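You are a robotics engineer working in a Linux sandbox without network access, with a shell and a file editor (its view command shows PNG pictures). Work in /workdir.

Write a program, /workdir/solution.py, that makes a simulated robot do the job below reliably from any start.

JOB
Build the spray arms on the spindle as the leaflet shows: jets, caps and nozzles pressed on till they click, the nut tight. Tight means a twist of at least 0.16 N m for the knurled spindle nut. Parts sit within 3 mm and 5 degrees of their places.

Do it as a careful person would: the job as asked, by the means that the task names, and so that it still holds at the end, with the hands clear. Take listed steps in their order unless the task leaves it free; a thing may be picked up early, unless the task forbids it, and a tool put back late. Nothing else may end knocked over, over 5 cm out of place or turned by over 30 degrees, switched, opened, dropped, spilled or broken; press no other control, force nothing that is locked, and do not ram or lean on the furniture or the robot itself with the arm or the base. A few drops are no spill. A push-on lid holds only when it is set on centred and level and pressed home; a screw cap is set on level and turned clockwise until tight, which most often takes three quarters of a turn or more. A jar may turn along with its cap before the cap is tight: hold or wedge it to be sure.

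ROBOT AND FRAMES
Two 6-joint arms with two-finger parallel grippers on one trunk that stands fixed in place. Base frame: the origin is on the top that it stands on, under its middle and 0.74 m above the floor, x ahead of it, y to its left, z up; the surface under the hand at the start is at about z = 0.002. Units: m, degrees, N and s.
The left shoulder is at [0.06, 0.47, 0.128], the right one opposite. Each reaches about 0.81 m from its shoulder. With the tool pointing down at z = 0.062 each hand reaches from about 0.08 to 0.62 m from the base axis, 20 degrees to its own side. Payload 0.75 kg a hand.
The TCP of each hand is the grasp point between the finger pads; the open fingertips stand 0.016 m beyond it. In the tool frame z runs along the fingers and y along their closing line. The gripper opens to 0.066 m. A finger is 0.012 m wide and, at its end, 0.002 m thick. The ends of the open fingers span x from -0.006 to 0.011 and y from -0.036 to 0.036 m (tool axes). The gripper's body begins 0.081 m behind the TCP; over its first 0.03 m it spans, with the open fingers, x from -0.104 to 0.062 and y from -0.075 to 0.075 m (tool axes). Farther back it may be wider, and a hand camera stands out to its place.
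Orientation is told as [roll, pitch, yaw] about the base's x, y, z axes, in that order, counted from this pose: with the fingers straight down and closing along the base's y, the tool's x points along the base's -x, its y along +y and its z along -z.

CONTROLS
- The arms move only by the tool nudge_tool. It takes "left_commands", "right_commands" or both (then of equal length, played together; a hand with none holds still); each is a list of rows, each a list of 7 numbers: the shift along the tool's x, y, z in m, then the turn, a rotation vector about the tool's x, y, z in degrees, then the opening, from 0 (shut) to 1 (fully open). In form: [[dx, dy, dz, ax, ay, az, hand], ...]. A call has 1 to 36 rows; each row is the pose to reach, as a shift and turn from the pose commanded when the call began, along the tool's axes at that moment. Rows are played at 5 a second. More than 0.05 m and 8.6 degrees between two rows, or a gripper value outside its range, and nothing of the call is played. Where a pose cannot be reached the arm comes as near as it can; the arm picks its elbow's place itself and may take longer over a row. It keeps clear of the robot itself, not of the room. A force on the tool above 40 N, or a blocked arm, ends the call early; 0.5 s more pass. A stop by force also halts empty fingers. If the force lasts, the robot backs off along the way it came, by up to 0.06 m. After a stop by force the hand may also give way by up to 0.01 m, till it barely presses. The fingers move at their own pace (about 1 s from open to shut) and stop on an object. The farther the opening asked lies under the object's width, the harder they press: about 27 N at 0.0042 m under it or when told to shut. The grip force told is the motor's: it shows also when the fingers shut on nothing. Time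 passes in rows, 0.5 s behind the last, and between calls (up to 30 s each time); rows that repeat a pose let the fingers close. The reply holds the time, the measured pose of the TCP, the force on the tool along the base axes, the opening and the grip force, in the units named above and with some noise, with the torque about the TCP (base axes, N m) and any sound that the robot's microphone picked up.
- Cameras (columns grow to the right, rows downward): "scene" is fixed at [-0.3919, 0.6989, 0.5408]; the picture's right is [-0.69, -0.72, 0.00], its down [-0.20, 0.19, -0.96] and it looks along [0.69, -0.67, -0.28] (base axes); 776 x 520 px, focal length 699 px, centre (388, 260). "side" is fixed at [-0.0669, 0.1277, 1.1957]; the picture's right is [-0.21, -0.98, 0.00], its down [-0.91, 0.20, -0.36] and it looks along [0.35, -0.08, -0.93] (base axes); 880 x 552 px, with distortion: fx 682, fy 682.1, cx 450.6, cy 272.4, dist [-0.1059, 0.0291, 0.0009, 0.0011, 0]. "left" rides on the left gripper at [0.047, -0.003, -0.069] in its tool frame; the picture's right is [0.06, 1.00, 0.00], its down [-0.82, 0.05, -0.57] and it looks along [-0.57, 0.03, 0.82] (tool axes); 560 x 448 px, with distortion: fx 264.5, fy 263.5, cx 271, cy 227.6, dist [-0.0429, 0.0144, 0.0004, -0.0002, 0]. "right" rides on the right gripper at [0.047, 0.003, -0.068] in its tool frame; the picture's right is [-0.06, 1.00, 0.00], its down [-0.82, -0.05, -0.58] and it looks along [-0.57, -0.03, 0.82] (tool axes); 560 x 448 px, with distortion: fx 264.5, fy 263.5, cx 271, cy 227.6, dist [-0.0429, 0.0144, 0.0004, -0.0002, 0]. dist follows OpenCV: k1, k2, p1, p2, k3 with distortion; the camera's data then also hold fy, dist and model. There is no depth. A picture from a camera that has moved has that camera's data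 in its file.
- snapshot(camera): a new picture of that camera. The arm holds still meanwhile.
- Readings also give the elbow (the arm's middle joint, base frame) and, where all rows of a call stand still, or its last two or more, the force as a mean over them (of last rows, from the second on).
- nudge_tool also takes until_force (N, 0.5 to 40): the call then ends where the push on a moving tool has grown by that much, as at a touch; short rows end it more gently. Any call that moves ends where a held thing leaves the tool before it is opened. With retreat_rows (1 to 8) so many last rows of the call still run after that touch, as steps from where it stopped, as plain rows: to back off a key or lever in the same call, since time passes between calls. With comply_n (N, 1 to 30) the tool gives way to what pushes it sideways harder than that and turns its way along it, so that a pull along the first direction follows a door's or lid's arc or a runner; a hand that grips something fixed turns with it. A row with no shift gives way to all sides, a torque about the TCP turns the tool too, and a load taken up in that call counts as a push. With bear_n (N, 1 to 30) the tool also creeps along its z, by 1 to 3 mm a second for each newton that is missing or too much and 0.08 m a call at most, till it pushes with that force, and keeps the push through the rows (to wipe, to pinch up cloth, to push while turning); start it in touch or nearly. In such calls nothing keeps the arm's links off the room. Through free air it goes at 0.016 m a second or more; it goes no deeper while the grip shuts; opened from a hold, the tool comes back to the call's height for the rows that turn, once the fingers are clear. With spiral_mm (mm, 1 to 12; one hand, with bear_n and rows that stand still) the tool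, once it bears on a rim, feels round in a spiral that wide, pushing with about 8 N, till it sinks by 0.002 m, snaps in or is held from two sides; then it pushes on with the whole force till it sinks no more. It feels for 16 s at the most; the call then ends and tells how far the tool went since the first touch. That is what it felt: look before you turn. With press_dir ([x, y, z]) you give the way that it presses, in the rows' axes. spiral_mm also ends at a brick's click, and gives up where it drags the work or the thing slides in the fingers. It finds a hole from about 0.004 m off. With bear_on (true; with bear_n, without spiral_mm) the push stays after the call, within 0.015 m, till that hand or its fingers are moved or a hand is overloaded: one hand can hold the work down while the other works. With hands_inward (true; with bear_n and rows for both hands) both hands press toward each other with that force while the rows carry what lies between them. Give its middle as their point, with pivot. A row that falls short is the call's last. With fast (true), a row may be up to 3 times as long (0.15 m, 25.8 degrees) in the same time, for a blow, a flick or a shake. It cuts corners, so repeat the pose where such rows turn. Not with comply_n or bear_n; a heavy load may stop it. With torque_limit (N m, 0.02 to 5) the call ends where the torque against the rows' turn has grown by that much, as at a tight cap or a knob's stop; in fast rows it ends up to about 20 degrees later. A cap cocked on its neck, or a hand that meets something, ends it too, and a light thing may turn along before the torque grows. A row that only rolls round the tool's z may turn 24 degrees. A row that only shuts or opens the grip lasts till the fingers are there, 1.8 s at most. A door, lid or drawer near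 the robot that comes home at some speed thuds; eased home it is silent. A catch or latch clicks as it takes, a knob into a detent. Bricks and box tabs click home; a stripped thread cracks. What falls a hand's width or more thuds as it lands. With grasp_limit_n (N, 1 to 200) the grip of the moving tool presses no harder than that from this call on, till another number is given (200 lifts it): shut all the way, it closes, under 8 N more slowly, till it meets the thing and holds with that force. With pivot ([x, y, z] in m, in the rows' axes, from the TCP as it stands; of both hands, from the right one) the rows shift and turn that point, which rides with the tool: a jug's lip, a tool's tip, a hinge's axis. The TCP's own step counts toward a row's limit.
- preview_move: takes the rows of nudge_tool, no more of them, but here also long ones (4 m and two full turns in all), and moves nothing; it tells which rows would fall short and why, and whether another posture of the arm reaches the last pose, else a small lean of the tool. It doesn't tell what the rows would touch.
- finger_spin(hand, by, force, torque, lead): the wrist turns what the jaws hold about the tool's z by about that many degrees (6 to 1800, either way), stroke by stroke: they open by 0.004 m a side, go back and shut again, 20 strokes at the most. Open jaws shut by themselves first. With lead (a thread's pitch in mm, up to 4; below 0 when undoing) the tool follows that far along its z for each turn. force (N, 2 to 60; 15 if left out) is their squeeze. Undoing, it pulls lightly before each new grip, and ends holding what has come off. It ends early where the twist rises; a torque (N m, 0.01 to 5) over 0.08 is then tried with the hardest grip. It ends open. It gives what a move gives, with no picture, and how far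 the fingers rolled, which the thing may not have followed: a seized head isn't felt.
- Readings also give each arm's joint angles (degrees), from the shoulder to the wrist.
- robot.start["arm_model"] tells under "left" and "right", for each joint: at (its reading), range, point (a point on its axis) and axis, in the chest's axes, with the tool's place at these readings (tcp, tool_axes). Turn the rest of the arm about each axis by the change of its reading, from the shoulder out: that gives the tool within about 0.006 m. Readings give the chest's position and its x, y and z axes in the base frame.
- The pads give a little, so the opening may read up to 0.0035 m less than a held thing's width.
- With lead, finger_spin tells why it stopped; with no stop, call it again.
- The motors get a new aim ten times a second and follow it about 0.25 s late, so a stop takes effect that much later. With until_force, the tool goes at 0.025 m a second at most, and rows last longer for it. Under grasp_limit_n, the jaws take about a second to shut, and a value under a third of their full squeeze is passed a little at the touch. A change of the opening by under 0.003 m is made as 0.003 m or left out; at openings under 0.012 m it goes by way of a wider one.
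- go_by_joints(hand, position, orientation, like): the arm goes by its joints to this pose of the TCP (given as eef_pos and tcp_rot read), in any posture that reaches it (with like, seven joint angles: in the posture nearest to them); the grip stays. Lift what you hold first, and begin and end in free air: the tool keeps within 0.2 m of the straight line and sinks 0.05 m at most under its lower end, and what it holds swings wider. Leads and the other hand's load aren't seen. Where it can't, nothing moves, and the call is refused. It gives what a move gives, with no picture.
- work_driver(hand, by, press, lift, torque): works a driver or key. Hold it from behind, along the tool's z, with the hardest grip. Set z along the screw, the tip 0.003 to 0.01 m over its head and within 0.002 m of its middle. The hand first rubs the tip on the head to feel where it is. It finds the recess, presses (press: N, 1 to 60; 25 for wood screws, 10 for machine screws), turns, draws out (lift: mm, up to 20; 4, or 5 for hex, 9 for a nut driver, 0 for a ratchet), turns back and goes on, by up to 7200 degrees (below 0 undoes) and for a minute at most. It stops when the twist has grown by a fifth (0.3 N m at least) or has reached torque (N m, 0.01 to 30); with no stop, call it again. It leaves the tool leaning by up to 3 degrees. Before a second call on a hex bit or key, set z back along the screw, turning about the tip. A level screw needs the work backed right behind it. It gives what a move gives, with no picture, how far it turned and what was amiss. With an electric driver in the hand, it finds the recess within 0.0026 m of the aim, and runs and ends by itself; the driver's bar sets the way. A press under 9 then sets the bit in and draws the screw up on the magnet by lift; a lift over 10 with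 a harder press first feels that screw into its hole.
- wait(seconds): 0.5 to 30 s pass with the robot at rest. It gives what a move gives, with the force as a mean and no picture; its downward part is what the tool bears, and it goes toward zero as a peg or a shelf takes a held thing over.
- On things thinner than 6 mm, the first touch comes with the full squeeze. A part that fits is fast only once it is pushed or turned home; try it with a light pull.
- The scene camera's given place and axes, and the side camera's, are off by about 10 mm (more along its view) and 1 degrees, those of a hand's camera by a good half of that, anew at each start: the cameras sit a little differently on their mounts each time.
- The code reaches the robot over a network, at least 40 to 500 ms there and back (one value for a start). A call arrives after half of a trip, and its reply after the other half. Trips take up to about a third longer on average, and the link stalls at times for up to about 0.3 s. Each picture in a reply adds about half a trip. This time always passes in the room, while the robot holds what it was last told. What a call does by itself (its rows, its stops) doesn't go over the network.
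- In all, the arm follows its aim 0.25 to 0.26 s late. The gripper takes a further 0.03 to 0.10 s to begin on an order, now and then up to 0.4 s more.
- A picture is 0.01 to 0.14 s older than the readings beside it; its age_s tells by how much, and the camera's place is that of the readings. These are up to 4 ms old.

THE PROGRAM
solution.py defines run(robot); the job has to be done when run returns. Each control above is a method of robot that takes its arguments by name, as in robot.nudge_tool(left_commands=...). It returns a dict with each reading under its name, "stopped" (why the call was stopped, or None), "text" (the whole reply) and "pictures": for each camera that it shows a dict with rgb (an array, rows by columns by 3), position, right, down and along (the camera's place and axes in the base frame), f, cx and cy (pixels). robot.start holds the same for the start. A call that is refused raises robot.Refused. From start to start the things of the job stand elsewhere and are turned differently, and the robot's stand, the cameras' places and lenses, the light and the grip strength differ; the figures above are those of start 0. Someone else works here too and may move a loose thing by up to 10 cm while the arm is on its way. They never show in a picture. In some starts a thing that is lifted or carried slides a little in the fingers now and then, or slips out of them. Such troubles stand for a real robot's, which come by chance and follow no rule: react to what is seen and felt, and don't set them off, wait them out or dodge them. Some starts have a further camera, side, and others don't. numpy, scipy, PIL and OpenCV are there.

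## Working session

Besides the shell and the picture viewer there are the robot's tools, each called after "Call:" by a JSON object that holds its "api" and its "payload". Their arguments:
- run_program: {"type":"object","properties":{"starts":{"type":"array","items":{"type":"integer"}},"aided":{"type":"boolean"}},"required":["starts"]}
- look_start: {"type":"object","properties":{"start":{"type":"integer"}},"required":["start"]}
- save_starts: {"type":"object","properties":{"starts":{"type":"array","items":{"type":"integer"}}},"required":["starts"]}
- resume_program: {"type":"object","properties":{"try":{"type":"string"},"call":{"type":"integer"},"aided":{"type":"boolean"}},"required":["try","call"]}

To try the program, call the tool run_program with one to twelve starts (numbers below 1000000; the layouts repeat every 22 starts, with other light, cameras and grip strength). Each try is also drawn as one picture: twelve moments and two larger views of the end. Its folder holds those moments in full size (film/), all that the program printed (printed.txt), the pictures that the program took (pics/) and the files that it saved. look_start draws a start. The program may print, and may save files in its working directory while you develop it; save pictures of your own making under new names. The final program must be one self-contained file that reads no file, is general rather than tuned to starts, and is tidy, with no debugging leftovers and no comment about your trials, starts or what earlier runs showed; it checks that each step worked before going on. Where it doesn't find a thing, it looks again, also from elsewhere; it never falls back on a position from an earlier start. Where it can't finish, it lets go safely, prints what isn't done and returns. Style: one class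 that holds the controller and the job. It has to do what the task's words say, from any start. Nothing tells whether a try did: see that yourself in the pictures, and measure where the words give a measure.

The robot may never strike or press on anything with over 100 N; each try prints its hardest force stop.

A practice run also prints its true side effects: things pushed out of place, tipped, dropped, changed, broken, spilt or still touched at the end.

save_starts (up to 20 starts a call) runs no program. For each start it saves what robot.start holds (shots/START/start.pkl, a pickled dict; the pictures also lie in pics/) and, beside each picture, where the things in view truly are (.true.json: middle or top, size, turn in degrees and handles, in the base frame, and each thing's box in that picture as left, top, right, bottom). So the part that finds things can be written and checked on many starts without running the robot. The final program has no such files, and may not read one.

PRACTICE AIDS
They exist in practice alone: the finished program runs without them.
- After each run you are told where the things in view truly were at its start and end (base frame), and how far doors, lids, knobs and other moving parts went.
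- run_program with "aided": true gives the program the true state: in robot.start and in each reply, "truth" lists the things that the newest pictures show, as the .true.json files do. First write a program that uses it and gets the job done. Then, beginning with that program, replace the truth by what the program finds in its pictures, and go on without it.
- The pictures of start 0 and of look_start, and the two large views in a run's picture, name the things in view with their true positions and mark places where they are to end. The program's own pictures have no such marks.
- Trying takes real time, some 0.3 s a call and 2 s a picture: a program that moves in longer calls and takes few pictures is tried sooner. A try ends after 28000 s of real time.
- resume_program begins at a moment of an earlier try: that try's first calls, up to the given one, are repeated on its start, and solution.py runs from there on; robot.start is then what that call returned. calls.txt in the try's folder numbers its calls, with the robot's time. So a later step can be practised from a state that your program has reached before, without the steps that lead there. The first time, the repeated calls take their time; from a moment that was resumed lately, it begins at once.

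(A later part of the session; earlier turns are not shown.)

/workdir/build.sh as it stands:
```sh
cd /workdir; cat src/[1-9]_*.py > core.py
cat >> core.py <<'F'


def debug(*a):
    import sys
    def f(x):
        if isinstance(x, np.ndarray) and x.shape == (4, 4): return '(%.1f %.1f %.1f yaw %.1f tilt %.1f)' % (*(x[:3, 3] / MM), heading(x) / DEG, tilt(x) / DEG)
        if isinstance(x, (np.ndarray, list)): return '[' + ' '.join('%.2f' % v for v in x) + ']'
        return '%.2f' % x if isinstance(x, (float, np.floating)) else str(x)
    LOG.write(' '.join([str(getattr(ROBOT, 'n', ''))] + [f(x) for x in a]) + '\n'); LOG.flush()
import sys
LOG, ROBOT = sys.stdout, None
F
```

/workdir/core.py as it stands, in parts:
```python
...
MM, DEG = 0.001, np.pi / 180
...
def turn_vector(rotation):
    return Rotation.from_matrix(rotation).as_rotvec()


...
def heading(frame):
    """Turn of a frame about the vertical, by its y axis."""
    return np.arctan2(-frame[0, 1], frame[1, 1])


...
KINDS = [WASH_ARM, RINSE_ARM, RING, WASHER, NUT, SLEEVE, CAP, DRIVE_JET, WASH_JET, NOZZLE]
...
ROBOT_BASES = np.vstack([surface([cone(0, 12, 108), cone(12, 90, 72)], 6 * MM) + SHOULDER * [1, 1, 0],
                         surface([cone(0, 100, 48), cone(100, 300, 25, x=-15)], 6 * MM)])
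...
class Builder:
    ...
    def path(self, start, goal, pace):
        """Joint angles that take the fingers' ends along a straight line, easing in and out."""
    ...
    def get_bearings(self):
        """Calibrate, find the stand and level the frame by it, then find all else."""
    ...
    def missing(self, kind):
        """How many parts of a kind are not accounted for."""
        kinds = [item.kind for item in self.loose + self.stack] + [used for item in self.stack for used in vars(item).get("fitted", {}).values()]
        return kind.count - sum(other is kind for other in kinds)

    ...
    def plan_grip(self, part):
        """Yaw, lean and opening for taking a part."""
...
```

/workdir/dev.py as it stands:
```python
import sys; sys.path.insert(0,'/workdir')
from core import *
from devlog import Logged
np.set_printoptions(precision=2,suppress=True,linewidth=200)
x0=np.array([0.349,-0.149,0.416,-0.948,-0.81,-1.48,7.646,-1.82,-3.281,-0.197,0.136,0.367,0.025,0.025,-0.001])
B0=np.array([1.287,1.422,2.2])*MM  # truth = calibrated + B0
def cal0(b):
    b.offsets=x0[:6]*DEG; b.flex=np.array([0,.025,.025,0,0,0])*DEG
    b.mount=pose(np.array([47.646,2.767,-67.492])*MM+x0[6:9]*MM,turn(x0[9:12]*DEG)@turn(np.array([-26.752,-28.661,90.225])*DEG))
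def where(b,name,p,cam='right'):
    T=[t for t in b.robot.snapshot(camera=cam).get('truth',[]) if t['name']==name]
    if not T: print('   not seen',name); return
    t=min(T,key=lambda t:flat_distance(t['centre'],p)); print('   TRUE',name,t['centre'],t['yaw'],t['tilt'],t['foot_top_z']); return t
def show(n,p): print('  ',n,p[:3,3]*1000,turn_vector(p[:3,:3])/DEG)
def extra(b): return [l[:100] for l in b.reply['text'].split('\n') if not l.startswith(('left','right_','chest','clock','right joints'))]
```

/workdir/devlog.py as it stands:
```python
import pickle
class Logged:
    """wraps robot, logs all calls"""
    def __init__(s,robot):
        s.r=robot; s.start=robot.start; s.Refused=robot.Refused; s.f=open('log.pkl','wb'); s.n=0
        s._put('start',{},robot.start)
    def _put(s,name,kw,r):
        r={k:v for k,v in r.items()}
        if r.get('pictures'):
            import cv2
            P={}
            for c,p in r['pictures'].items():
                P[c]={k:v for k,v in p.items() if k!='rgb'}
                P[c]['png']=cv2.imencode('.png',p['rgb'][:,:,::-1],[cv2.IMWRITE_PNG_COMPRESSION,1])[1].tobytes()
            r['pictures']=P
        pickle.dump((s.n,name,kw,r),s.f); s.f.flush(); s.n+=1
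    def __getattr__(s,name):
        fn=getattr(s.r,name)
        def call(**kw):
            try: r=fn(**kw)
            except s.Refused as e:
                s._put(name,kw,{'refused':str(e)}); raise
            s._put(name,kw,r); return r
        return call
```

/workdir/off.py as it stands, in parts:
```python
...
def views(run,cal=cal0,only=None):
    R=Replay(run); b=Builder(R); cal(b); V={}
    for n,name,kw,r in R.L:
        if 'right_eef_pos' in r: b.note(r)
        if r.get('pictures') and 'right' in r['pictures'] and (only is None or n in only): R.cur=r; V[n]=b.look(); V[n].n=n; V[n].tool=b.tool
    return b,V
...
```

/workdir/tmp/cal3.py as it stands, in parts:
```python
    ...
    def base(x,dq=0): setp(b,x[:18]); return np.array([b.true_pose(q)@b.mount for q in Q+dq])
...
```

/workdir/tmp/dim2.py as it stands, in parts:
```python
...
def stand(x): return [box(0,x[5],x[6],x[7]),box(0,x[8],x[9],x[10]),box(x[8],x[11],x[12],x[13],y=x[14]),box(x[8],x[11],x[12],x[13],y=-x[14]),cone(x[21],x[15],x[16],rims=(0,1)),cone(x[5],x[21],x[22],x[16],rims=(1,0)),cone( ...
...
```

```bash
cd /workdir && cat src/8_control.py
```

```text
class Builder:
    """Drives the right arm, finds the parts with its camera and builds them up."""

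    def __init__(self, robot):
        self.robot = robot
        self.base, self.offsets, self.flex = np.eye(4), np.zeros(6), np.zeros(6)
        self.lags = np.array([[-0.14, -0.12, -0.94, -0.24, -0.26, -0.2], [0.1, -0.14, -0.08, 0.22, 0.25, 0.18]]) * DEG
        self.opening = FULL_OPENING
        self.clicks = 0
        self.note(robot.start)
        self.told_mount = inverse(self.tool) @ self.told_camera(robot.snapshot(camera="right")["pictures"]["right"])
        self.mount = self.told_mount
        self.aim = self.joints
        self.stand, self.held = None, None  # the place of what is held is told in the tool's frame
        self.loose, self.stack, self.fixed = [], [], []
        self.clutter, self.free_spots = ROBOT_BASES, np.zeros((0, 3))

    # ------------------------------------------------------------ state of the arm

    def note(self, reply):
        """Take in the readings of a reply."""
        rotation = Rotation.from_euler("xyz", reply["right_tcp_rot"], degrees=True).as_matrix() @ DOWNWARD
        self.joints = joint_angles(pose(reply["right_eef_pos"], rotation))
        self.width = reply["right_gripper_width"]
        self.clicks += sum("snap" in line or "click" in line for line in reply["text"].splitlines() if line.startswith("heard"))
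        self.reply = reply

    def true_pose(self, joints):
        return self.base @ chain(joints + self.offsets + self.flex * own_weight(joints))[0]

    def joints_for(self, tool):
        joints = joint_angles(inverse(self.base) @ tool) - self.offsets
        return joints - self.flex * own_weight(joints)

    def reaches(self, tool):
        joints = self.joints_for(tool)
        return np.all(joints > JOINT_RANGE[0]) and np.all(joints < JOINT_RANGE[1])

    @property
    def tool(self):
        return self.true_pose(self.joints)

    @property
    def tips(self):
        return carry(self.tool, TIPS)

    def friction_band(self, joints):
        """How far a joint's aim has to lead for the joint to turn backward, and forward."""
        band = self.lags.copy()
        band[0, 1] -= 0.28 * DEG * own_weight(joints)[1]
        return band

    # ------------------------------------------------------------ moving

    def play(self, aims):
        """Lead the motors through these joint aims; False if the robot stopped the move."""
        steps = []
        for before, after in zip([self.aim] + aims, aims):
            step = inverse(chain(before)[0]) @ chain(after)[0]
            count = int(max(np.linalg.norm(step[:3, 3]) / (45 * MM), np.linalg.norm(turn_vector(step[:3, :3])) / (8 * DEG))) + 1
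            steps += list(np.linspace(before, after, count + 1)[1:])
        while steps:
            batch, steps = steps[:36], steps[36:]
            shifts = [inverse(chain(self.aim)[0]) @ chain(aim)[0] for aim in batch]
            rows = [[*shift[:3, 3], *turn_vector(shift[:3, :3]) / DEG, min(self.opening / FULL_OPENING, 1)] for shift in shifts]
            self.note(self.robot.nudge_tool(right_commands=np.array(rows).tolist()))
            self.aim = batch[-1]
            if self.reply["stopped"]:
                self.relax()
                return False
        return True

    def relax(self):
        """Set the motors' aim anew, so that the arm rests where it is."""
        self.aim = self.joints + self.friction_band(self.joints).mean(0)
        tool = chain(self.aim)[0]
        angles = Rotation.from_matrix(tool[:3, :3] @ DOWNWARD).as_euler("xyz", degrees=True)
        self.note(self.robot.go_by_joints(hand="right", position=tool[:3, 3].tolist(), orientation=angles.tolist()))

    def path(self, start, goal, pace):
        """Joint angles that take the fingers' ends along a straight line, easing in and out."""
        first, last = self.joints_for(start), self.joints_for(goal)
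        ends = carry(start, TIPS), carry(goal, TIPS)
        swing = max(np.abs(last - first).max(), np.linalg.norm(turn_vector(start[:3, :3].T @ goal[:3, :3])))
        count = int(1.25 * max(np.linalg.norm(ends[1] - ends[0]) / pace, swing / (7 * DEG))) + 1
        shares = np.arange(1, count + 1) / count
        result = []
        for share in shares - np.sin(2 * np.pi * shares) / (10 * np.pi):
            rotation = self.true_pose(first + share * (last - first))[:3, :3]
            result.append(self.joints_for(pose(ends[0] + share * (ends[1] - ends[0]) - rotation @ TIPS, rotation)))
        return result

    def move(self, *goals, pace=30 * MM):
        """Go through poses of the tool, leading each joint by what its friction and load take."""
        lead, joints, aims = self.aim - self.joints, self.joints, []
        for start, goal in zip((self.tool,) + goals, goals):
            for ahead in self.path(start, goal, pace):
                change, band = ahead - joints, self.friction_band(ahead)
                lead = lead + np.clip(np.abs(change) / (0.05 * DEG), 0, 1) * (np.where(change > 0, band[1], band[0]) - lead)
                joints = ahead
                aims.append(joints + lead)
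        if not self.play(aims):
            raise Trouble("the hand met something")
        for joint in np.flatnonzero(np.abs(change) > 0.3 * DEG):
            self.lags[int(change[joint] > 0), joint] += 0.1 * np.clip(joints[joint] - self.joints[joint], -0.5 * DEG, 0.5 * DEG)

    def settle(self, goal, within=1.5 * MM, pace=10 * MM):
        """Move, and correct till the fingers' ends are that near their goal."""
        for attempt in range(5):
            self.move(goal, pace=pace)
            gap = np.linalg.norm(self.tips - carry(goal, TIPS))
            if gap < within:
                return
            if attempt == 2:
                self.relax()
        if gap > within + 2.5 * MM:
            raise Trouble("the hand does not get to its place")

    def miss(self, point, goal):
        """By how much a point of the tool would miss a goal if the shoulder alone lowered it."""
        gap, arc = goal - carry(self.tool, point), point_slopes(self.joints, point)[:, 1]
        return (gap - arc * gap[2] / arc[2])[:2]

    def trim(self, point, goal, within):
        """Bring a point of the tool over a goal with the wrist alone, shaking its joints free of their friction."""
        for _ in range(10):
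            gap = self.miss(point, goal)
            if np.linalg.norm(gap) < within:
                return True
            slopes = point_slopes(self.joints, point)[:2, 3:5]
            change = np.linalg.solve(slopes, gap)
            loose = np.r_[0, 0, 0, np.abs(change) * np.linalg.norm(slopes, axis=0) > 0.6 * within, 0]
            middle = self.joints + self.friction_band(self.joints).mean(0) + np.r_[0, 0, 0, change, 0]
            rest = np.where(loose, middle, self.aim)
            rest[[0, 2]] = middle[[0, 2]]
            rest[1] = min(self.aim[1], self.joints[1] + self.friction_band(self.joints)[1, 1] - 0.4 * DEG)
            self.play([rest + loose * swing * DEG for swing in (0.55, -0.45, 0.35, -0.27, 0.19, -0.1, 0)])
        return False

    def sink(self, depth):
        """Lower the hand with the shoulder alone, so that it keeps its line; returns how far the aim now lies deeper."""
        lever, free = -point_slopes(self.joints, TIPS)[2, 1], self.friction_band(self.joints)[1, 1]
        aim = self.aim.copy()
        aim[1] = max(aim[1], self.joints[1] + free - 0.15 * DEG) + depth / lever
        self.play([aim, aim])
        return (self.aim[1] - self.joints[1] - free) * lever

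    def bear(self, force):
        """Push straight down with about that force (N), each joint taking its share."""
        torque = -force * point_slopes(self.joints, TIPS)[2]
        band = self.friction_band(self.joints)
        aim = self.joints + band.mean(0) + torque / STIFFNESS
        aim[1] += (band[1, 1] - band[0, 1]) / 2
        self.play([(self.aim + aim) / 2, aim, aim])

    def roll(self, angle, step, **limits):
        """Turn the last joint alone to an angle, by that much a row; False if the twist stopped it."""
        count = int(abs(angle - self.aim[5]) / step) + 1
        rows = [[0, 0, 0, 0, 0, turned / DEG, min(self.opening / FULL_OPENING, 1)]
                for turned in np.linspace(0, angle - self.aim[5], count + 1)[1:].tolist()]
        self.note(self.robot.nudge_tool(right_commands=rows, **limits))
        self.aim = np.r_[self.aim[:5], angle]
        return not self.reply["stopped"]

    def set_fingers(self, opening):
        self.opening = opening
        self.play([self.aim])

    # ------------------------------------------------------------ looking

    @staticmethod
    def told_camera(picture):
        axes = np.array([picture["right"], picture["down"], picture["along"]]).T
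        return pose(picture["position"], Rotation.from_matrix(axes).as_matrix())

    def look(self):
        """A view through the hand's camera, once the arm has come to rest."""
        time.sleep(0.25)
        picture = self.robot.snapshot(camera="right")["pictures"]["right"]
        self.joints = joint_angles(self.told_camera(picture) @ inverse(self.told_mount))
        rgb = np.ascontiguousarray(picture["rgb"])
        lens = np.array([[picture["f"], 0, picture["cx"]], [0, picture.get("fy", picture["f"]), picture["cy"]], [0, 0, 1]])
        view = SimpleNamespace(rgb=rgb, lab=cv2.cvtColor(rgb.astype(np.float32) / 255, cv2.COLOR_RGB2Lab), lens=lens,
                               dist=np.array(picture.get("dist", np.zeros(5)), float), joints=self.joints, width=self.width)
        return self.placed(view)

    def placed(self, view):
        """Give a view its camera's place as it is known by now."""
        view.camera, view.fingers = self.true_pose(view.joints) @ self.mount, finger_mask(view, self.mount)
        return view

    def from_hand(self, view):
        """The view, told in the tool's frame."""
        return SimpleNamespace(**{**vars(view), "camera": self.mount, "fingers": 0 * view.fingers})
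```

```bash
cd /workdir && sed -n 1,420p src/9_job.py
```

```text
    def tour(self, stops, turned=0.0):
        """Views from stops of the survey, with the hand turned by some more degrees."""
        views, self.opening = [], FULL_OPENING
        for x, y, z, yaw, lean in stops:
            goal = hand_pose(np.array([x, y, z]), (yaw + turned) * DEG, lean * DEG)
            if self.stand is None:
                self.move(goal)
            else:
                self.travel(self.pulled_in(goal))
            views.append(self.look())
        return views

    def calibrate(self, views):
        """Find the joints' offsets and the camera's seat with which the views agree; returns the points that they share."""
        matches = matched_rays(views)
        if not matches:
            return np.zeros((0, 3))
        doubt = np.r_[np.array([2, 2, 3, 3, 3, 0.1, 0.1, 0.7, 0.7, 0.7]) * DEG, [8 * MM] * 3]

        def cameras(state):
            state = state * doubt
            self.offsets, self.flex = np.r_[0, state[:5]], np.r_[0, state[5:7], 0, 0, 0]
            self.mount = pose(self.told_mount[:3, 3] + state[10:], turn(state[7:10]) @ self.told_mount[:3, :3])
            return np.array([self.true_pose(view.joints) @ self.mount for view in views])

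        state, pixel = np.zeros(len(doubt)), 1 / views[0].lens[0, 0]
        for scale in np.geomspace(30, 0.4, 16):
            gaps = ray_gaps(cameras(state), *matches) / pixel
            slopes = np.array([ray_gaps(cameras(state + 1e-4 * unit), *matches) / pixel - gaps for unit in np.eye(len(state))]).T / 1e-4
            step = 0 * state
            for _ in range(3):
                pull = 1 / (1 + ((gaps + slopes @ step) / scale) ** 2) ** 2 / max(scale, 1) ** 2
                step = -np.linalg.solve(slopes.T @ (slopes * pull[:, None]) + np.eye(len(state)), slopes.T @ (pull * gaps) + state)
            state += step
        return meeting_points(cameras(state), *matches)

    def get_bearings(self):
        """Calibrate, find the stand and level the frame by it, then find all else."""
        views = []
        for turned in (0, 20, -20):
            views += self.tour(SURVEY, turned)
            points = self.calibrate(views)
            views = [self.placed(view) for view in views]
            found = sightings(views, bench_picture(views, []), STAND, [])
            if len(points) > 1000 and found and found[0][0] > SURE:
                break
        else:
            raise Trouble("the stand was not found")
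        place = found[0][1]
        place = fit_shape(nearest_views(views, carry(place, 0.05 * UP), 16), STAND.shape, place, doubts(2, 2, 2, 1, 1), (3, 2, 1.5))[0]
        self.stand = thing(STAND, pose(place[:3, 3] * [1, 1, 0], turn(wrapped(heading(place), np.pi) * UP)))
        self.base = self.stand.place @ inverse(place @ pose(rotation=turn((heading(self.stand.place) - heading(place)) * UP)))
        views = [self.placed(view) for view in views]
        self.fixed = [self.stand] + leaflet(carry(self.base, points))
        picture = self.take_stock(views, KINDS)
        self.clutter = np.vstack([ROBOT_BASES, clutter(picture, cloud(self.fixed + self.loose))])
        self.free_spots = plain_cells(picture, self.stand.place[:3, 3])

    def missing(self, kind):
        """How many parts of a kind are not accounted for."""
        kinds = [item.kind for item in self.loose + self.stack] + [used for item in self.stack for used in vars(item).get("fitted", {}).values()]
        return kind.count - sum(other is kind for other in kinds)

    def take_stock(self, views, kinds, fallen=False):
        """Add the missing parts that the views show to the loose things; returns the picture of the bench."""
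        covers = self.fixed + self.stack
        picture = bench_picture(views, covers)
        for kind in kinds:
            for score, place in sightings(views, picture, kind, covers, fallen) if self.missing(kind) else ():
                middle = carry(place, kind.height / 2 * UP)
                alone = all(flat_distance(middle, carry(other.place, other.kind.height / 2 * UP)) > 0.7 * (kind.radius + other.kind.radius)
                            for other in self.loose)
                if score > SURE and alone and self.missing(kind):
                    self.loose.append(thing(kind, place))
                    debug("found", kind.name, score, place)
        return picture

    def search(self, kind, near):
        """Look for a missing part, first round a point, then all over the bench and from other sides."""
        around = sorted(SURVEY, key=lambda stop: flat_distance(stop, near))[:7]
        for stops, turned in (([stop for stop in SURVEY if stop in around], 0), (SURVEY, 0), (SURVEY, -35)):
            self.take_stock(self.tour(stops, turned), [kind], fallen=True)
            if not self.missing(kind):
                return

    # ------------------------------------------------------------ planning moves

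    def obstacles(self, *without):
        return np.vstack([self.clutter, cloud([item for item in self.fixed + self.stack + self.loose
                                               if not any(item is other for other in without)])])

    def room(self, points, tool, opening):
        """How far arm, hand and load keep from the points at this pose."""
        gap = min(hand_gap(points, tool, opening), forearm_gap(points, self.joints_for(tool)))
        if self.held:
            gap = min(gap, block_gap(carry(inverse(tool @ self.held.place), points), self.held.points.min(0), self.held.points.max(0)))
        return gap

    def pulled_in(self, tool):
        """The pose, shifted toward the shoulder as far as it takes to reach it."""
        inward = (SHOULDER - tool[:3, 3]) * [1, 1, 0]
        poses = (pose(share * inward) @ tool for share in np.arange(0, 0.4, 0.01))
        return next((near for near in poses if self.reaches(near)), tool)

    def travel(self, goal):
        """Go up, across and down to a pose, no higher than it takes to keep clear."""
        points, opening = self.obstacles(), self.width if self.held else max(self.opening, self.width)
        heights = self.tips[2], carry(goal, TIPS)[2]
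        routes = []
        for level in [max(heights)] + [level for level in np.arange(0.07, 0.28, 0.025) if level > max(heights)]:
            ends = [self.pulled_in(lifted(end, level - height)) for end, height in zip((self.tool, goal), heights)]
            way = [ends[0]] + [self.true_pose(joints) for joints in self.path(*ends, 15 * MM)]
            gap = min(self.room(points, tool, opening) for tool in way)
            routes.append((gap - 0.02 * level, ends))
            if gap > 14 * MM:
                break
        gap, ends = max(routes, key=lambda route: route[0])
        if gap < -3 * MM:
            raise Trouble("there is no free way for the hand")
        stops = [self.tool] + ends + [goal]
        self.move(*[stop for before, stop in zip(stops, stops[1:]) if np.abs(stop - before).max() > 1e-4] or [goal])

    def best_pose(self, choices, opening, *without):
        """Of (cost, pose of the tool) pairs, the pose that is cheapest once tight room on the way down counts too."""
        points, best = self.obstacles(*without), (np.inf, None)
        for cost, tool in sorted(choices, key=lambda choice: choice[0]):
            if cost >= best[0]:
                break
            way = [lifted(tool, height * MM) for height in (0, 15, 30, 45)]
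            if self.reaches(way[0]) and self.reaches(way[-1]):
                near = points[np.linalg.norm(points - tool[:3, 3], axis=1) < 0.5]
                gap = min(min(hand_gap(near, step, opening) for step in way), forearm_gap(near, self.joints_for(tool)))
                cost += max(0, 7 - gap / MM) ** 2
                if gap > -1 * MM and cost < best[0]:
                    best = cost, tool
        return best

    def grip_pose(self, part, yaw, lean):
        """The tool's pose for taking a part; the nut is held on the wrist's own axis."""
        rotation = hand_pose(UP, yaw, lean)[:3, :3]
        kind, middle = part.kind, carry(part.place, part.kind.height / 2 * UP)
        if tilt(part.place) < 45 * DEG:
            middle = carry(part.place, (kind.grip + 4 * MM + 2 * MM * abs(np.sin(lean))) * UP)
        return pose(middle - rotation @ (PADS * [kind is not NUT, 1, 1]), rotation)

    def plan_grip(self, part):
        """Yaw, lean and opening for taking a part."""
        kind, axis = part.kind, part.place[:3, 2]
        if kind.stubs:
            ways = [(heading(part.place) + side, lean) for side in (-np.pi, 0, np.pi) for lean in np.arange(0, 36, 5) * DEG]
        elif tilt(part.place) < 45 * DEG:
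            ways = [(yaw, lean) for yaw in np.arange(-170, 181, 10) * DEG for lean in np.array([0, 12, 20, 28, 35, 40, 45, -12, -22]) * DEG]
        else:
            yaws = np.arange(-170, 181, 10) * DEG if tilt(part.place) > 135 * DEG else [np.arctan2(-axis[1], -axis[0])]
            ways = [(yaw, lean * DEG) for yaw in yaws for lean in (45, 38, 30)]
            ways += [(wrapped(yaw + np.pi), -lean * DEG) for yaw in yaws for lean in (35, 28)] + [(yaw, 0.0) for yaw in yaws]
        upright = tilt(part.place) < 45 * DEG
        choices = [(abs(yaw) / (30 * DEG) + (8 * (lean != 0) + abs(lean) / (3 * DEG) if upright else 45 - abs(lean) / DEG),
                    self.grip_pose(part, yaw, lean)) for yaw, lean in ways]
        plans = []
        for cost, spare in ((0, 16 * MM), (5, 9 * MM)):
            opening = 2 * kind.radius + spare
            total, tool = self.best_pose(choices, opening, part)
            if tool is not None:
                plans.append((cost + total, *next(way for way, choice in zip(ways, choices) if choice[1] is tool), opening))
        if not plans:
            raise Trouble(f"the {kind.name} is out of reach")
        return min(plans)[1:]

    # ------------------------------------------------------------ taking and setting down

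    def pick(self, part):
        """Take a loose part, looking at it all the way down; if it has gone, look for it."""
        kind = part.kind
        yaw, lean, self.opening = self.plan_grip(part)
        debug("pick", kind.name, part.place, yaw / DEG, lean / DEG, self.opening / MM)
        self.travel(lifted(self.grip_pose(part, yaw, lean), 45 * MM))
        views, covers = [], self.fixed + self.stack
        for height, within in ((22 * MM, 2.5 * MM), (0.0, 1.2 * MM), (None, None)):
            views.append(self.look())
            place, score = locate(views[-1:], kind, part.place, 10 * MM if len(views) == 1 else 4 * MM, covers)
            debug("  seen", score, place)
            if score < 0.4 or (len(views) > 1 and flat_distance(place[:3, 3], part.place[:3, 3]) > 3 * MM):
                self.loose = [item for item in self.loose if item is not part]
                self.lost_at = part.place[:3, 3]
                raise Trouble(f"the {kind.name} is no longer where it was")
            yaw += wrapped(heading(place) - heading(part.place)) if kind.stubs else 0.0
            part.place = fit_shape(views, kind.shape, place, doubts(1, 1, 1, tilt=3, yaw=1), (2, 1.5), covers)[0]
            if height is not None:
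                self.settle(lifted(self.grip_pose(part, yaw, lean), height), within)
        debug("  at grip", (self.tips - carry(self.grip_pose(part, yaw, lean), TIPS)) / MM)
        self.set_fingers(0)
        self.loose = [item for item in self.loose if item is not part]
        self.lost_at = part.place[:3, 3]
        if abs(self.width - 2 * kind.radius) > 4 * MM:
            raise Trouble(f"the fingers missed the {kind.name}")
        part.place = inverse(self.tool) @ part.place
        self.held = part
        self.move(lifted(self.tool, 35 * MM), pace=15 * MM)
        self.check_grip(self.look())

    def check_grip(self, view):
        """See how the held part sits between the fingers."""
        held, view = self.held, self.from_hand(view)
        kind, guess = held.kind, held.place.copy()
        if not kind.stubs:
            axis = guess[:3, 2] * [1, 0, 1] / np.hypot(guess[0, 2], guess[2, 2])
            middle = carry(guess, kind.height / 2 * UP) * [1, 0, 1]
            guess = pose(middle - axis * kind.height / 2, np.array([np.cross([0, 1, 0], axis), [0, 1, 0], axis]).T)
        elif guess[1, 1] < 0:
            guess = guess @ pose(rotation=turn(np.pi * UP))
        fits = []
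        for angle, slide in [(0, 0)] + [(angle, slide) for angle in (0, -12, 12, -25, 25, -40, 40) for slide in (0, 3, -3, 6)]:
            start = pose(PADS + slide * MM * UP, turn([0, angle * DEG, 0])) @ pose(-PADS) @ guess
            doubt = np.r_[1.5 * MM, 1 * MM, 1.5 * MM, 0.7 * DEG, 5 * DEG, (2 if kind.stubs else 0.01) * DEG]
            fits.append(fit_shape([view], kind.shape, start, doubt, (5, 3, 2, 1.5)))
            if fits[0][1] > 0.62:
                break
        held.place, share = max(fits, key=lambda fit: fit[1])
        debug("  held", share, len(fits), held.place[:3, 3] / MM, held.place[:3, 2] / DEG, self.width / MM)
        if share < 0.35:
            held.place = guess
            raise Trouble(f"the {kind.name} does not sit right in the fingers")

    def let_go(self, spare=10 * MM):
        self.set_fingers(min(self.width + spare, FULL_OPENING))
        part, self.held = self.held, None
        part.place = self.tool @ part.place
        return part

    def set_down(self):
        """Stand the held part on a free spot of the mat, as upright as the hand can."""
        held, points = self.held, self.obstacles()
        spots = self.free_spots[cKDTree(points[:, :2]).query(self.free_spots[:, :2])[0] > held.kind.radius + 25 * MM]
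        spots = sorted(spots, key=lambda spot: flat_distance(spot, self.tips) + 3 * abs(flat_distance(spot, SHOULDER) - 0.36))
        slant = np.arctan2(-held.place[0, 2], -held.place[2, 2])
        lean = np.clip(slant if abs(slant) < 100 * DEG else slant - np.sign(slant) * np.pi / 2, -32 * DEG, 42 * DEG)
        for spot in spots[::12]:
            choices = []
            for yaw in np.arange(-90, 151, 30) * DEG:
                tool = hand_pose(spot, yaw, lean)
                part = carry(tool @ held.place, held.points)
                lowest = min(part[:, 2].min(), carry(tool, TIPS + [[-5 * MM, 0, 0], [5 * MM, 0, 0]])[:, 2].min())
                choices.append((abs(yaw), pose([*(spot - part.mean(0))[:2], 0.5 * MM - lowest]) @ tool))
            cost, tool = self.best_pose(choices, self.width + 12 * MM)
            if cost < 3:
                break
        else:
            raise Trouble(f"there is no free spot for the {held.kind.name}")
        self.travel(lifted(tool, 25 * MM))
        self.settle(lifted(tool, 6 * MM))
        self.move(tool, pace=3 * MM)
        part = self.let_go(12 * MM)
        self.move(lifted(self.tool, 40 * MM), pace=15 * MM)
        middle = carry(part.place, part.kind.height / 2 * UP) * [1, 1, 0]
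        ways = [pose(middle)] + (ways_to_lie(part.kind, middle) if tilt(part.place) > 15 * DEG else [])
        view = self.look()
        part.place = max((locate([view], part.kind, way, 12 * MM, []) for way in ways), key=lambda result: result[1])[0]
        self.loose.append(part)
        return part

    def fetch(self, kind):
        """Get a part of that kind into the hand, sitting straight in the fingers."""
        if self.missing(kind):
            self.search(kind, self.lost_at)
        parts = [item for item in self.loose if item.kind is kind]
        if not parts:
            raise Trouble(f"no {kind.name} is to be seen")
        self.pick(min(parts, key=lambda part: flat_distance(part.place[:3, 3], self.stand.place[:3, 3])))
        for _ in range(3):
            if self.sits_straight():
                return
            self.pick(self.set_down())
        raise Trouble(f"the {kind.name} will not sit straight in the fingers")

    def sits_straight(self):
        held = self.held
        if held.kind.stubs:
            return True
        foot = held.place[:3, 3]
        return tilt(pose(rotation=DOWNWARD) @ held.place) < 4 * DEG and abs(foot[2] - TIPS[2] - held.kind.grip) < 3.5 * MM

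    # ------------------------------------------------------------ building

    def holding_at(self, place):
        """The tool's pose that gives the held part this place."""
        return place @ inverse(self.held.place)

    def on_spindle(self, height, yaw=0.0):
        return self.stand.place @ pose(height * UP, turn(yaw * UP))

    def thread(self, kind):
        """Slide a part down the spindle onto the stack."""
        seat = COLLAR_TOP + sum(round(item.kind.height, 3) for item in self.stack)
        self.fetch(kind)
        yaws = [ARM_YAWS.get(kind.name, 0.0) + side for side in (0, -np.pi)]
        yaw = next((yaw for yaw in yaws if self.reaches(self.holding_at(self.on_spindle(SPINDLE_TOP + 30 * MM, yaw)))), 0.0)
        self.travel(self.holding_at(self.on_spindle(SPINDLE_TOP + 18 * MM, yaw)))
        self.check_grip(self.look())
        self.settle(self.holding_at(self.on_spindle(SPINDLE_TOP + 4 * MM, yaw)), 0.9 * MM)
        tips_over_foot = self.tips[2] - (self.tool @ self.held.place)[2, 3]
        lowest = max(seat + 3 * MM, SPINDLE_TOP - 90 * MM - tips_over_foot)
        for height in [height for height in (SPINDLE_TOP - 8 * MM, SHAFT_TOP - 9 * MM) if height > lowest] + [lowest]:
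            self.move(self.holding_at(self.on_spindle(height, yaw)), pace=8 * MM)
            debug("  down", ((self.tool @ self.held.place)[:3, 3] - self.on_spindle(height)[:3, 3]) / MM, self.reply["right_ft_force"])
            if (self.tool @ self.held.place)[2, 3] > height + 5 * MM:
                raise Trouble(f"the {kind.name} catches on the spindle")
        part = self.let_go(13 * MM)
        part.place, part.fitted = self.on_spindle(seat, yaw), {}
        self.move(lifted(self.tool, SPINDLE_TOP + 20 * MM - self.tips[2]), pace=20 * MM)
        place, share = fit_shape([self.look()], kind.shape, part.place, doubts(0.7, 0.7, 2, yaw=3 if kind.stubs else 0.01), (5, 3, 2, 1.5),
                                 self.fixed + self.stack)
        debug("  on spindle", share, (place[:3, 3] - part.place[:3, 3]) / MM, heading(place) / DEG)
        part.place = self.on_spindle(seat, heading(place) - heading(self.stand.place))
        self.stack.append(part)

    def track(self, arm, views, covers=()):
        """Update a mounted arm's place from views; returns the score."""
        covers = [self.stand, *covers] + [item for item in self.stack if item is not arm]
        centred = pose([*self.stand.place[:2, 3], arm.place[2, 3]], turn(heading(arm.place) * UP))
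        fits = []
        for angle in sorted(np.arange(-90, 90, 3), key=abs):
            start = centred @ pose(rotation=turn(angle * DEG * UP))
            fits.append(fit_shape(views, arm.shape, start, doubts(1, 1, 0.7, tilt=0.4, yaw=2), (6, 4, 2, 1.5), covers))
            if fits[-1][1] > SURE:
                break
        place, share = max(fits, key=lambda fit: fit[1])
        if share > 0.3:
            arm.place = pose(centred[:3, 3], turn(heading(place) * UP))
        return place, share

    def find_stub(self, arm, y, views):
        """The middle of a stub's top."""
        covers = [thing(self.held.kind, self.tool @ self.held.place)] if len(views) == 1 else []
        place, share = self.track(arm, views, covers)
        if share < 0.3:
            raise Trouble(f"the {arm.kind.name} is not to be seen on the spindle")
        place, mouth_share = fit_shape(views, arm.kind.stubs[y][1:], place, doubts(1, 1, 0.05), (2.5, 1.5, 1.5), covers)
        debug("  stub", share, mouth_share, carry(place, [0, y, arm.kind.stub_top]) / MM, heading(place) / DEG)
        return carry(place, [0, y, arm.kind.stub_top])

    def lower_onto(self, target, depth):
        """Lower the held part's foot onto a point till it is that much deeper or meets resistance; returns how deep it got."""
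        foot = self.held.place[:3, 3]
        for _ in range(14):
            if carry(self.tool, foot)[2] > target[2] + 1.5 * MM:
                self.trim(foot, target, 0.3 * MM)
            lag = self.sink(2.5 * MM)
            debug("  sink", (carry(self.tool, foot) - target) / MM, lag / MM, self.reply["right_ft_force"][2])
            if lag > 4 * MM or carry(self.tool, foot)[2] < target[2] - depth:
                break
        return target[2] - carry(self.tool, foot)[2]

    def press(self, arm, y):
        """Press the leaflet's part onto a stub of an arm till it clicks."""
        kind = FITTINGS[arm.kind.name][round(abs(y) / MM)]
        self.fetch(kind)
        stub = carry(arm.place, [0, y, arm.kind.stub_top])
        self.travel(self.holding_at(pose(stub + 25 * MM * UP)))
        for nudge in (0, 0, 0.7, -0.7):
            views = []
            for height in (12 * MM, 5 * MM, None):
                views.append(self.look())
                self.check_grip(views[-1])
                if not self.sits_straight():
                    raise Trouble(f"the {kind.name} has shifted in the fingers")
                stub = self.find_stub(arm, y, views[-1:])
                if height:
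                    self.settle(self.holding_at(pose(stub + height * UP)))
            if self.lower_onto(stub + [nudge * MM, 0, 0], 6 * MM) > 3 * MM:
                break
            self.move(lifted(self.tool, 20 * MM), pace=8 * MM)
        else:
            raise Trouble(f"the {kind.name} does not go onto its stub")
        clicks = self.clicks
        for force in range(6, 33, 4):
            self.bear(force)
            debug("  bear", force, (carry(self.tool, self.held.place[:3, 3]) - stub) / MM, self.reply["right_ft_force"][2], self.clicks - clicks)
            if self.clicks > clicks or self.reply["stopped"]:
                break
        self.bear(-2)
        self.let_go(7 * MM)
        arm.fitted[y] = kind
        seat = arm.kind.bar.z1 + 1.2 * MM
        arm.shape = [solid for solid in arm.shape if not any(solid is piece for piece in arm.kind.stubs[y])] + shifted(kind.shape, y, seat)
        arm.points = surface(arm.shape, 4 * MM)
        self.move(lifted(self.tool, 35 * MM), pace=12 * MM)
        debug("  after", self.track(arm, [self.look()])[1], heading(arm.place) / DEG)
        if self.clicks == clicks:
            print("no click")

    def align(self, arm):
        """Turn an arm to the leaflet's direction, with the open fingers astride it."""
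        kind = arm.kind
        for _ in range(4):
            self.opening = FULL_OPENING
            self.travel(hand_pose(carry(self.stand.place, [-0.02, 0, SPINDLE_TOP + 50 * MM])))
            share = self.track(arm, [self.look()])[1]
            error = wrapped(heading(arm.place) - heading(self.stand.place) - ARM_YAWS[kind.name], np.pi)
            debug("align", kind.name, share, error / DEG)
            if share < 0.3:
                raise Trouble(f"the {kind.name} is not to be seen on the spindle")
            if abs(error) < 1.8 * DEG:
                return
            width = 2 * kind.bar.a

            def astride(side, quarter, turned):
                place = arm.place @ pose(rotation=turn(-turned * UP))
                return hand_pose(carry(place, [0, side * 0.68 * kind.bar.b, 0.4 * kind.bar.z1]), heading(place) + quarter)

            ways = [(side, quarter) for side in (-1, 1) for quarter in (-np.pi / 2, np.pi / 2) if self.reaches(astride(side, quarter, error))]
            choices = [(0, astride(*way, 0)) for way in ways]
            tool = self.best_pose(choices, width + 14 * MM, arm)[1]
            if tool is None:
                break
            way = next(way for way, choice in zip(ways, choices) if choice[1] is tool)
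            self.opening = width + 14 * MM
            self.travel(lifted(tool, 40 * MM))
            self.settle(tool)
```

```bash
cd /workdir && sed -n 420,540p src/9_job.py; cat tools.py off.py tmp/mos.py; ls runs | tail -30
```

```text
            self.settle(tool)
            self.set_fingers(width + 1.5 * MM)
            self.move(*[astride(*way, turned) for turned in np.linspace(0, error, int(abs(error) / (8 * DEG)) + 2)[1:]], pace=4 * MM)
            self.settle(astride(*way, error), 1 * MM, 3 * MM)
            self.set_fingers(width + 14 * MM)
            arm.place = arm.place @ pose(rotation=turn(-error * UP))
            self.move(lifted(self.tool, 40 * MM), pace=12 * MM)
        raise Trouble(f"the {kind.name} is not in line")

    def set_nut(self):
        """Set the nut level on the thread."""
        self.fetch(NUT)
        self.travel(self.holding_at(self.on_spindle(SPINDLE_TOP + 18 * MM)))
        self.check_grip(self.look())
        if not self.sits_straight():
            raise Trouble("the nut has shifted in the fingers")
        self.settle(self.holding_at(self.on_spindle(SPINDLE_TOP + 5 * MM)))
        if self.lower_onto(self.on_spindle(SPINDLE_TOP)[:3, 3], 8 * MM) < 2.5 * MM:
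            raise Trouble("the nut does not go onto the thread")
        self.roll(165 * DEG, 15 * DEG, torque_limit=0.22)
        self.relax()
        nut = self.let_go(12 * MM)
        self.stack.append(nut)

    def tighten_nut(self):
        """Turn the nut, stroke by stroke, till it stands on the shaft's shoulder and takes the twist."""
        nut = self.stack[-1]
        for _ in range(16):
            self.opening = 2 * NUT.radius + 12 * MM
            self.roll(-150 * DEG, 22 * DEG)
            start = pose([*self.stand.place[:2, 3], nut.place[2, 3]])
            nut.place, share = fit_shape([self.look()], NUT.shape, start, doubts(1, 1, 2), (6, 4, 2, 1.5))
            debug("  nut", share, nut.place)
            if share < 0.35:
                raise Trouble("the nut is not to be seen on the spindle")
            self.settle(self.grip_pose(nut, heading(self.tool), 0.0), 1.2 * MM)
            self.set_fingers(0)
            tight = self.stroke(nut.place[2, 3] < SHAFT_TOP + 2.5 * MM)
            self.relax()
            self.set_fingers(2 * NUT.radius + 12 * MM)
            if tight and nut.place[2, 3] < SHAFT_TOP + 3 * MM:
                return
        raise Trouble("the nut does not get tight")

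    def stroke(self, slowly):
        """One stroke of the wrist; True if the nut took a firm twist."""
        if self.roll(150 * DEG, (8 if slowly else 20) * DEG, torque_limit=0.18):
            debug("  stroke", self.reply["right_torque"][2])
            if self.reply["right_torque"][2] < 0.2:
                return False
        self.relax()
        firm = 0
        while self.aim[5] < 168 * DEG and firm < 2:
            self.roll(self.aim[5] + 3 * DEG, 5 * DEG)
            firm = firm + 1 if self.reply["right_torque"][2] > 0.36 else 0
            debug("  twist", self.joints[5] / DEG, (self.aim[5] - self.joints[5]) / DEG, self.reply["right_torque"][2])
        return firm == 2

    # ------------------------------------------------------------ the job

    def back_off(self):
        """After a trouble: get the hand up and empty."""
        self.relax()
        if self.held and self.width < 2 * self.held.kind.radius - 5 * MM:
            self.lost_at, self.held = self.tips, None
        if not self.held:
            self.set_fingers(min(self.width + 10 * MM, FULL_OPENING))
        by_spindle = flat_distance(self.tips, self.stand.place[:3, 3]) < 30 * MM
        self.move(self.pulled_in(lifted(self.tool, max(40 * MM, by_spindle * (SPINDLE_TOP + 45 * MM - self.tips[2])))), pace=12 * MM)
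        if self.held:
            self.set_down()

    def attempt(self, step, *arguments):
        """Do a step, and after a trouble try again."""
        for left in range(5, -1, -1):
            try:
                return step(*arguments)
            except Trouble as trouble:
                print(f"{trouble}")
                if not left:
                    raise
                self.back_off()

    def mount_arm(self, kind):
        self.attempt(self.thread, kind)
        arm = self.stack[-1]
        for y in sorted(kind.stubs, key=lambda y: (-abs(y), y)):
            self.attempt(self.press, arm, y)
        self.attempt(self.align, arm)
        return arm

    def build(self):
        self.relax()
        self.get_bearings()
        self.lost_at = self.stand.place[:3, 3]
        self.attempt(self.thread, RING)
        wash_arm = self.mount_arm(WASH_ARM)
        self.attempt(self.thread, SLEEVE)
        self.attempt(self.thread, RING)
        rinse_arm = self.mount_arm(RINSE_ARM)
        self.attempt(self.thread, WASHER)
        self.attempt(self.set_nut)
        self.attempt(self.tighten_nut)
        self.move(lifted(self.tool, 45 * MM), pace=15 * MM)
        self.attempt(self.align, wash_arm)
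        self.attempt(self.align, rinse_arm)
        self.travel(hand_pose(np.array([0.28, -0.44, 0.26])))


def run(robot):
    Builder(robot).build()
import numpy as np, cv2, pickle, json, glob
from PIL import Image
def load(s): return pickle.load(open(f'/workdir/shots/{s}/start.pkl','rb'))
def truth(s):
    out=[]
    for f in sorted(glob.glob(f'/workdir/shots/{s}/pics/*.true.json')):
        for t in json.load(open(f))['things']:
            if not any(o['name']==t['name'] and o.get('centre')==t.get('centre') for o in out): out.append(t)
    return out
def crop(src,box,scale,dst):
    im=Image.open(src).convert('RGB').crop(box)
    im=im.resize((int(im.width*scale),int(im.height*scale)),Image.LANCZOS); im.save(dst)
def sheet(files,cols,dst,scale=1.0,labels=None):
    ims=[cv2.imread(f) if isinstance(f,str) else f for f in files]
    ims=[cv2.resize(i,None,fx=scale,fy=scale,interpolation=cv2.INTER_AREA if scale<1 else cv2.INTER_CUBIC) for i in ims]
    h=max(i.shape[0] for i in ims); w=max(i.shape[1] for i in ims)
    rows=(len(ims)+cols-1)//cols
    S=np.zeros((rows*h,cols*w,3),np.uint8)
    for k,i in enumerate(ims):
        r,c=divmod(k,cols); S[r*h:r*h+i.shape[0],c*w:c*w+i.shape[1]]=i
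        if labels: cv2.putText(S,str(labels[k]),(c*w+4,r*h+16),cv2.FONT_HERSHEY_SIMPLEX,0.55,(0,255,255),2)
    cv2.imwrite(dst,S)
def readlog(run):
    out=[]
    with open(f'/workdir/runs/{run}/log.pkl','rb') as f:
        while True:
            try: out.append(pickle.load(f))
            except Exception: break
    return out
def rgb(p): return cv2.imdecode(np.frombuffer(p['png'],np.uint8),1)[:,:,::-1].copy()
# offline helpers: rebuild views from a log
from dev import *
from tools import readlog,rgb,sheet,truth
from scipy.spatial import cKDTree
class Replay:
    Refused=Exception
    def __init__(s,run):
        s.L=readlog(run); s.start=s.L[0][3]; s.cur=next(r for n,name,kw,r in s.L if r.get('pictures') and 'right' in r['pictures'])
    def snapshot(s,camera):
        p=dict(s.cur['pictures']['right']); p['rgb']=rgb(p); return {'pictures':{'right':p}}
def views(run,cal=cal0,only=None):
    R=Replay(run); b=Builder(R); cal(b); V={}
    for n,name,kw,r in R.L:
        if 'right_eef_pos' in r: b.note(r)
        if r.get('pictures') and 'right' in r['pictures'] and (only is None or n in only): R.cur=r; V[n]=b.look(); V[n].n=n; V[n].tool=b.tool
    return b,V
def at(x,y,z,yaw=0): return pose(np.array([x,y,z])/1000,turn([0,0,yaw*DEG]))
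def dimfit(fn,x0,views,names,reaches=(4,3,2,1.5,1.5),tint=1.0,covers=()):
    x=np.array(x0,float)
    for reach in reaches:
        obs=[]; sh,pl=fn(x)
        for v in views:
            P,uv,nn=edge_points(v,sh,pl,covers)
            if len(P)<5: continue
            d,s=find_edges(v,uv,nn,reach,tint); J=[]; eye=carry(inverse(pl),v.camera[:3,3])
            for k in range(len(x)):
                y=x.copy(); y[k]+=0.002; sh2,pl2=fn(y)
                P2,_=outline(sh2,carry(inverse(pl2),v.camera[:3,3]),3*np.linalg.norm(eye)/v.lens[0,0])
                dd,ii=cKDTree(P2).query(P); j=((project(v,carry(pl2,P2[ii]))[0]-uv)*nn).sum(1)/0.002; j[dd>2e-5]=0; J.append(j)
            obs.append((np.array(J).T,d,np.clip(s/10,0,1)*(s>2)))
        J,d,w=[np.concatenate(a) for a in zip(*obs)]; dx=np.zeros(len(x))
        for it in range(8):
            W=w/(1+((d-J@dx)/(reach/4))**2); H=J.T@(J*W[:,None])+np.eye(len(x))*0.3; dx=np.linalg.solve(H,J.T@(W*d))
        x+=dx
    print(' '.join('%s=%.2f'%(n,a) for n,a in zip(names.split(),x)),'inl',round(((abs(d-J@dx)<.7)&(w>0)).mean(),2),len(d))
    return x
def overlay(v,items,s=4,size=None,pad=8):
    im=cv2.resize(v.rgb[:,:,::-1],None,fx=s,fy=s,interpolation=cv2.INTER_CUBIC).copy(); U=[]
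    for sh,pl in items:
        P,uv,nn=edge_points(v,sh,pl); U.append(uv)
        for u in uv: cv2.circle(im,tuple(((u+.5)*s).astype(int)),1,(255,0,255),-1)
    U=np.vstack(U)
    if len(U):
        a=np.maximum(U.min(0)-pad,0); b=U.max(0)+pad; im=im[int(a[1]*s):int(b[1]*s),int(a[0]*s):int(b[0]*s)]
    if size: k=min(size[0]/im.shape[1],size[1]/im.shape[0]); im=cv2.resize(im,None,fx=k,fy=k,interpolation=cv2.INTER_AREA if k<1 else cv2.INTER_CUBIC)
    return im
def ground(v,uv,z):
    x=cv2.undistortPoints(np.array([[uv]],float),v.lens,v.dist)[0,0]; d=v.camera[:3,:3]@np.r_[x,1]; return v.camera[:3,3]+d*(z-v.camera[2,3])/d[2]
import sys,pickle; sys.path.insert(0,'/workdir'); sys.path.insert(0,'/workdir/tmp')
from cal import *
import warnings; warnings.simplefilter('ignore')
def get(s):
    b,V=views(f'022_start{s}',lambda b:None); V=list(V.values())[1:]
    import os
    f=f'tmp/cal{s}.npy'
    if not os.path.exists(f): np.save(f,calib(b,V,matched_rays(V))[0])
    setp(b,np.load(f))
    for v in V: v.camera=b.true_pose(v.joints)@b.mount; v.fingers=finger_mask(v,b.mount)
    return b,V
def mosaic(V,z,step=1*MM):
    X,Y=np.meshgrid(np.arange(.64,0,-step),np.arange(.2,-.6,-step),indexing='ij'); P=np.stack([X,Y,0*X+z],-1); S=[]
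    for v in V:
        uv,ok=project(v,P); ok&=sample(v.fingers,uv)==0
        d=P-v.camera[:3,3]; ok&=(-d[...,2]/np.linalg.norm(d,axis=2)>.6)
        c=sample(v.rgb,uv).astype(np.float32); c[~ok]=np.nan; S.append(c)
    S=np.array(S); return np.nan_to_num(np.nanmedian(S,0)).astype(np.uint8),(~np.isnan(S[...,0])).sum(0)
if __name__=='__main__':
    I=[]
    for s in (2,5,7,8,10,12,13,15,16,21):
        b,V=get(s); m,n=mosaic(V,.012); I.append(m[:,:,::-1].copy()); cv2.imwrite(f'tmp/m{s}.png',I[-1])
    I.append(cv2.applyColorMap((n*20).clip(0,255).astype(np.uint8),cv2.COLORMAP_JET))
    sheet(I,4,'tmp/a.png',0.62)
003_start0
004_start0
005_start0
006_start0
006_start5
007_start0
008_start0
009_start0
010_start0
011_start0
012_start0
013_start0
014_start0
015_start0
016_start0
017_start0
018_start0
019_start0
020_start0
021_start0
022_start10
022_start12
022_start13
022_start15
022_start16
022_start2
022_start21
022_start5
022_start7
022_start8
```

```bash
cd /workdir && cat > solution.py <<'E'
import sys; sys.path.insert(0,'/workdir')
import importlib, core
from devlog import Logged
def run(robot):
    importlib.reload(core)
    r=Logged(robot); core.ROBOT=r; core.LOG=open('debug.txt','w'); core.run(r)
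E
cat dev.py; cat > tmp/gb.py <<'E'
import sys,time,pickle; sys.path.insert(0,'/workdir')
import warnings; warnings.simplefilter('ignore')
from off import *
import core
def get(s):
    b,V=views(f'022_start{s}',lambda b:None); V=list(V.values())[1:]
    b.tour=lambda stops,turned=0: list(V)
    t=time.time(); b.get_bearings(); print('time',time.time()-t)
    return b,V
if __name__=='__main__':
    import io
    for s in map(int,sys.argv[1:]):
        core.LOG=io.StringIO()
        b,V=get(s)
        print(s,'stand',np.round(b.stand.place[:3,3]/MM,1),round(heading(b.stand.place)/DEG,2),'base',np.round(turn_vector(b.base[:3,:3])/DEG,2),np.round(b.base[:3,3]/MM,1),'missing',[k.name for k in KINDS if b.missing(k)],'fixed',len(b.fixed),'clutter',len(b.clutter)-len(ROBOT_BASES),'free',len(b.free_spots))
        print(' z',' '.join('%.1f'%(p.place[2,3]/MM) for p in b.loose))
        out=[]
        for p in b.loose:
            t=time.time()
            try: y,l,o=b.plan_grip(p); out.append('%s(%d,%d):%d/%d/%d'%(p.kind.name.split()[-1],p.place[0,3]/MM,p.place[1,3]/MM,round(y/DEG),round(l/DEG),round(o/MM-2*p.kind.radius/MM)))
            except Trouble as e: out.append('%s(%d,%d):FAIL'%(p.kind.name,p.place[0,3]/MM,p.place[1,3]/MM))
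        print(' ',' '.join(out))
        del b.tour; b.robot=None; b.reply=None; pickle.dump(b,open(f'tmp/b{s}.pkl','wb'))
E
sh build.sh; python tmp/gb.py 2 16
```

```text
import sys; sys.path.insert(0,'/workdir')
from core import *
from devlog import Logged
np.set_printoptions(precision=2,suppress=True,linewidth=200)
x0=np.array([0.349,-0.149,0.416,-0.948,-0.81,-1.48,7.646,-1.82,-3.281,-0.197,0.136,0.367,0.025,0.025,-0.001])
B0=np.array([1.287,1.422,2.2])*MM  # truth = calibrated + B0
def cal0(b):
    b.offsets=x0[:6]*DEG; b.flex=np.array([0,.025,.025,0,0,0])*DEG
    b.mount=pose(np.array([47.646,2.767,-67.492])*MM+x0[6:9]*MM,turn(x0[9:12]*DEG)@turn(np.array([-26.752,-28.661,90.225])*DEG))
def where(b,name,p,cam='right'):
    T=[t for t in b.robot.snapshot(camera=cam).get('truth',[]) if t['name']==name]
    if not T: print('   not seen',name); return
    t=min(T,key=lambda t:flat_distance(t['centre'],p)); print('   TRUE',name,t['centre'],t['yaw'],t['tilt'],t['foot_top_z']); return t
def show(n,p): print('  ',n,p[:3,3]*1000,turn_vector(p[:3,:3])/DEG)
def extra(b): return [l[:100] for l in b.reply['text'].split('\n') if not l.startswith(('left','right_','chest','clock','right joints'))]
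time 13.629498720169067
2 stand [ 341.2 -229.2   -0. ] 0.05 base [ 0.04 -0.04  0.  ] [-0. -0. -0.] missing [] fixed 2 clutter 1370 free 3709
 z -0.8 -0.5 0.2 -1.2 0.4 1.7 -1.3 0.2 -1.6 0.2 0.3 0.3 0.6 0.0 -0.0 -0.0 -0.9 0.1 -1.3
  arm(464,-32):1/10/16 arm(484,-379):-180/0/16 ring(350,-412):-40/0/16 ring(146,-201):0/0/16 washer(283,-364):0/0/16 nut(224,-373):0/0/16 sleeve(172,-116):0/0/16 cap(243,46):0/0/16 cap(213,-225):0/0/16 jet(302,58):0/0/16 jet(236,-174):0/0/16 jet(305,6):0/0/16 jet(233,-97):0/0/16 jet(273,-132):0/0/16 jet(56,-88):90/0/16 nozzle(413,-271):0/0/16 nozzle(206,-541):0/0/16 nozzle(303,-515):0/0/16 nozzle(216,-287):0/0/16
time 13.33517599105835
16 stand [ 348.9 -236.7    0. ] -1.03 base [-0.17  0.31  0.  ] [-0.  -0.  -2.4] missing [] fixed 2 clutter 1500 free 3115
 z -0.1 -0.6 -0.4 -1.7 -0.9 1.1 -0.0 0.4 0.2 0.6 -0.0 -0.5 0.2 0.4 0.4 0.0 0.3 0.3 -0.7
  arm(487,-60):-8/10/16 arm(474,-368):0/0/16 ring(397,-457):0/0/16 ring(170,-162):0/0/16 washer(511,-519):0/0/16 nut(272,-321):0/0/16 sleeve(240,-270):-10/0/16 cap(331,59):0/12/16 cap(312,-19):0/0/16 jet(254,-66):0/0/16 drive jet(609,-2):FAIL jet(156,49):0/0/16 jet(407,-232):0/-12/16 jet(394,-128):0/0/16 jet(371,-45):0/0/16 nozzle(409,-356):0/0/16 nozzle(293,-142):0/0/16 nozzle(323,-61):-30/0/16 nozzle(220,-487):0/0/16
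```

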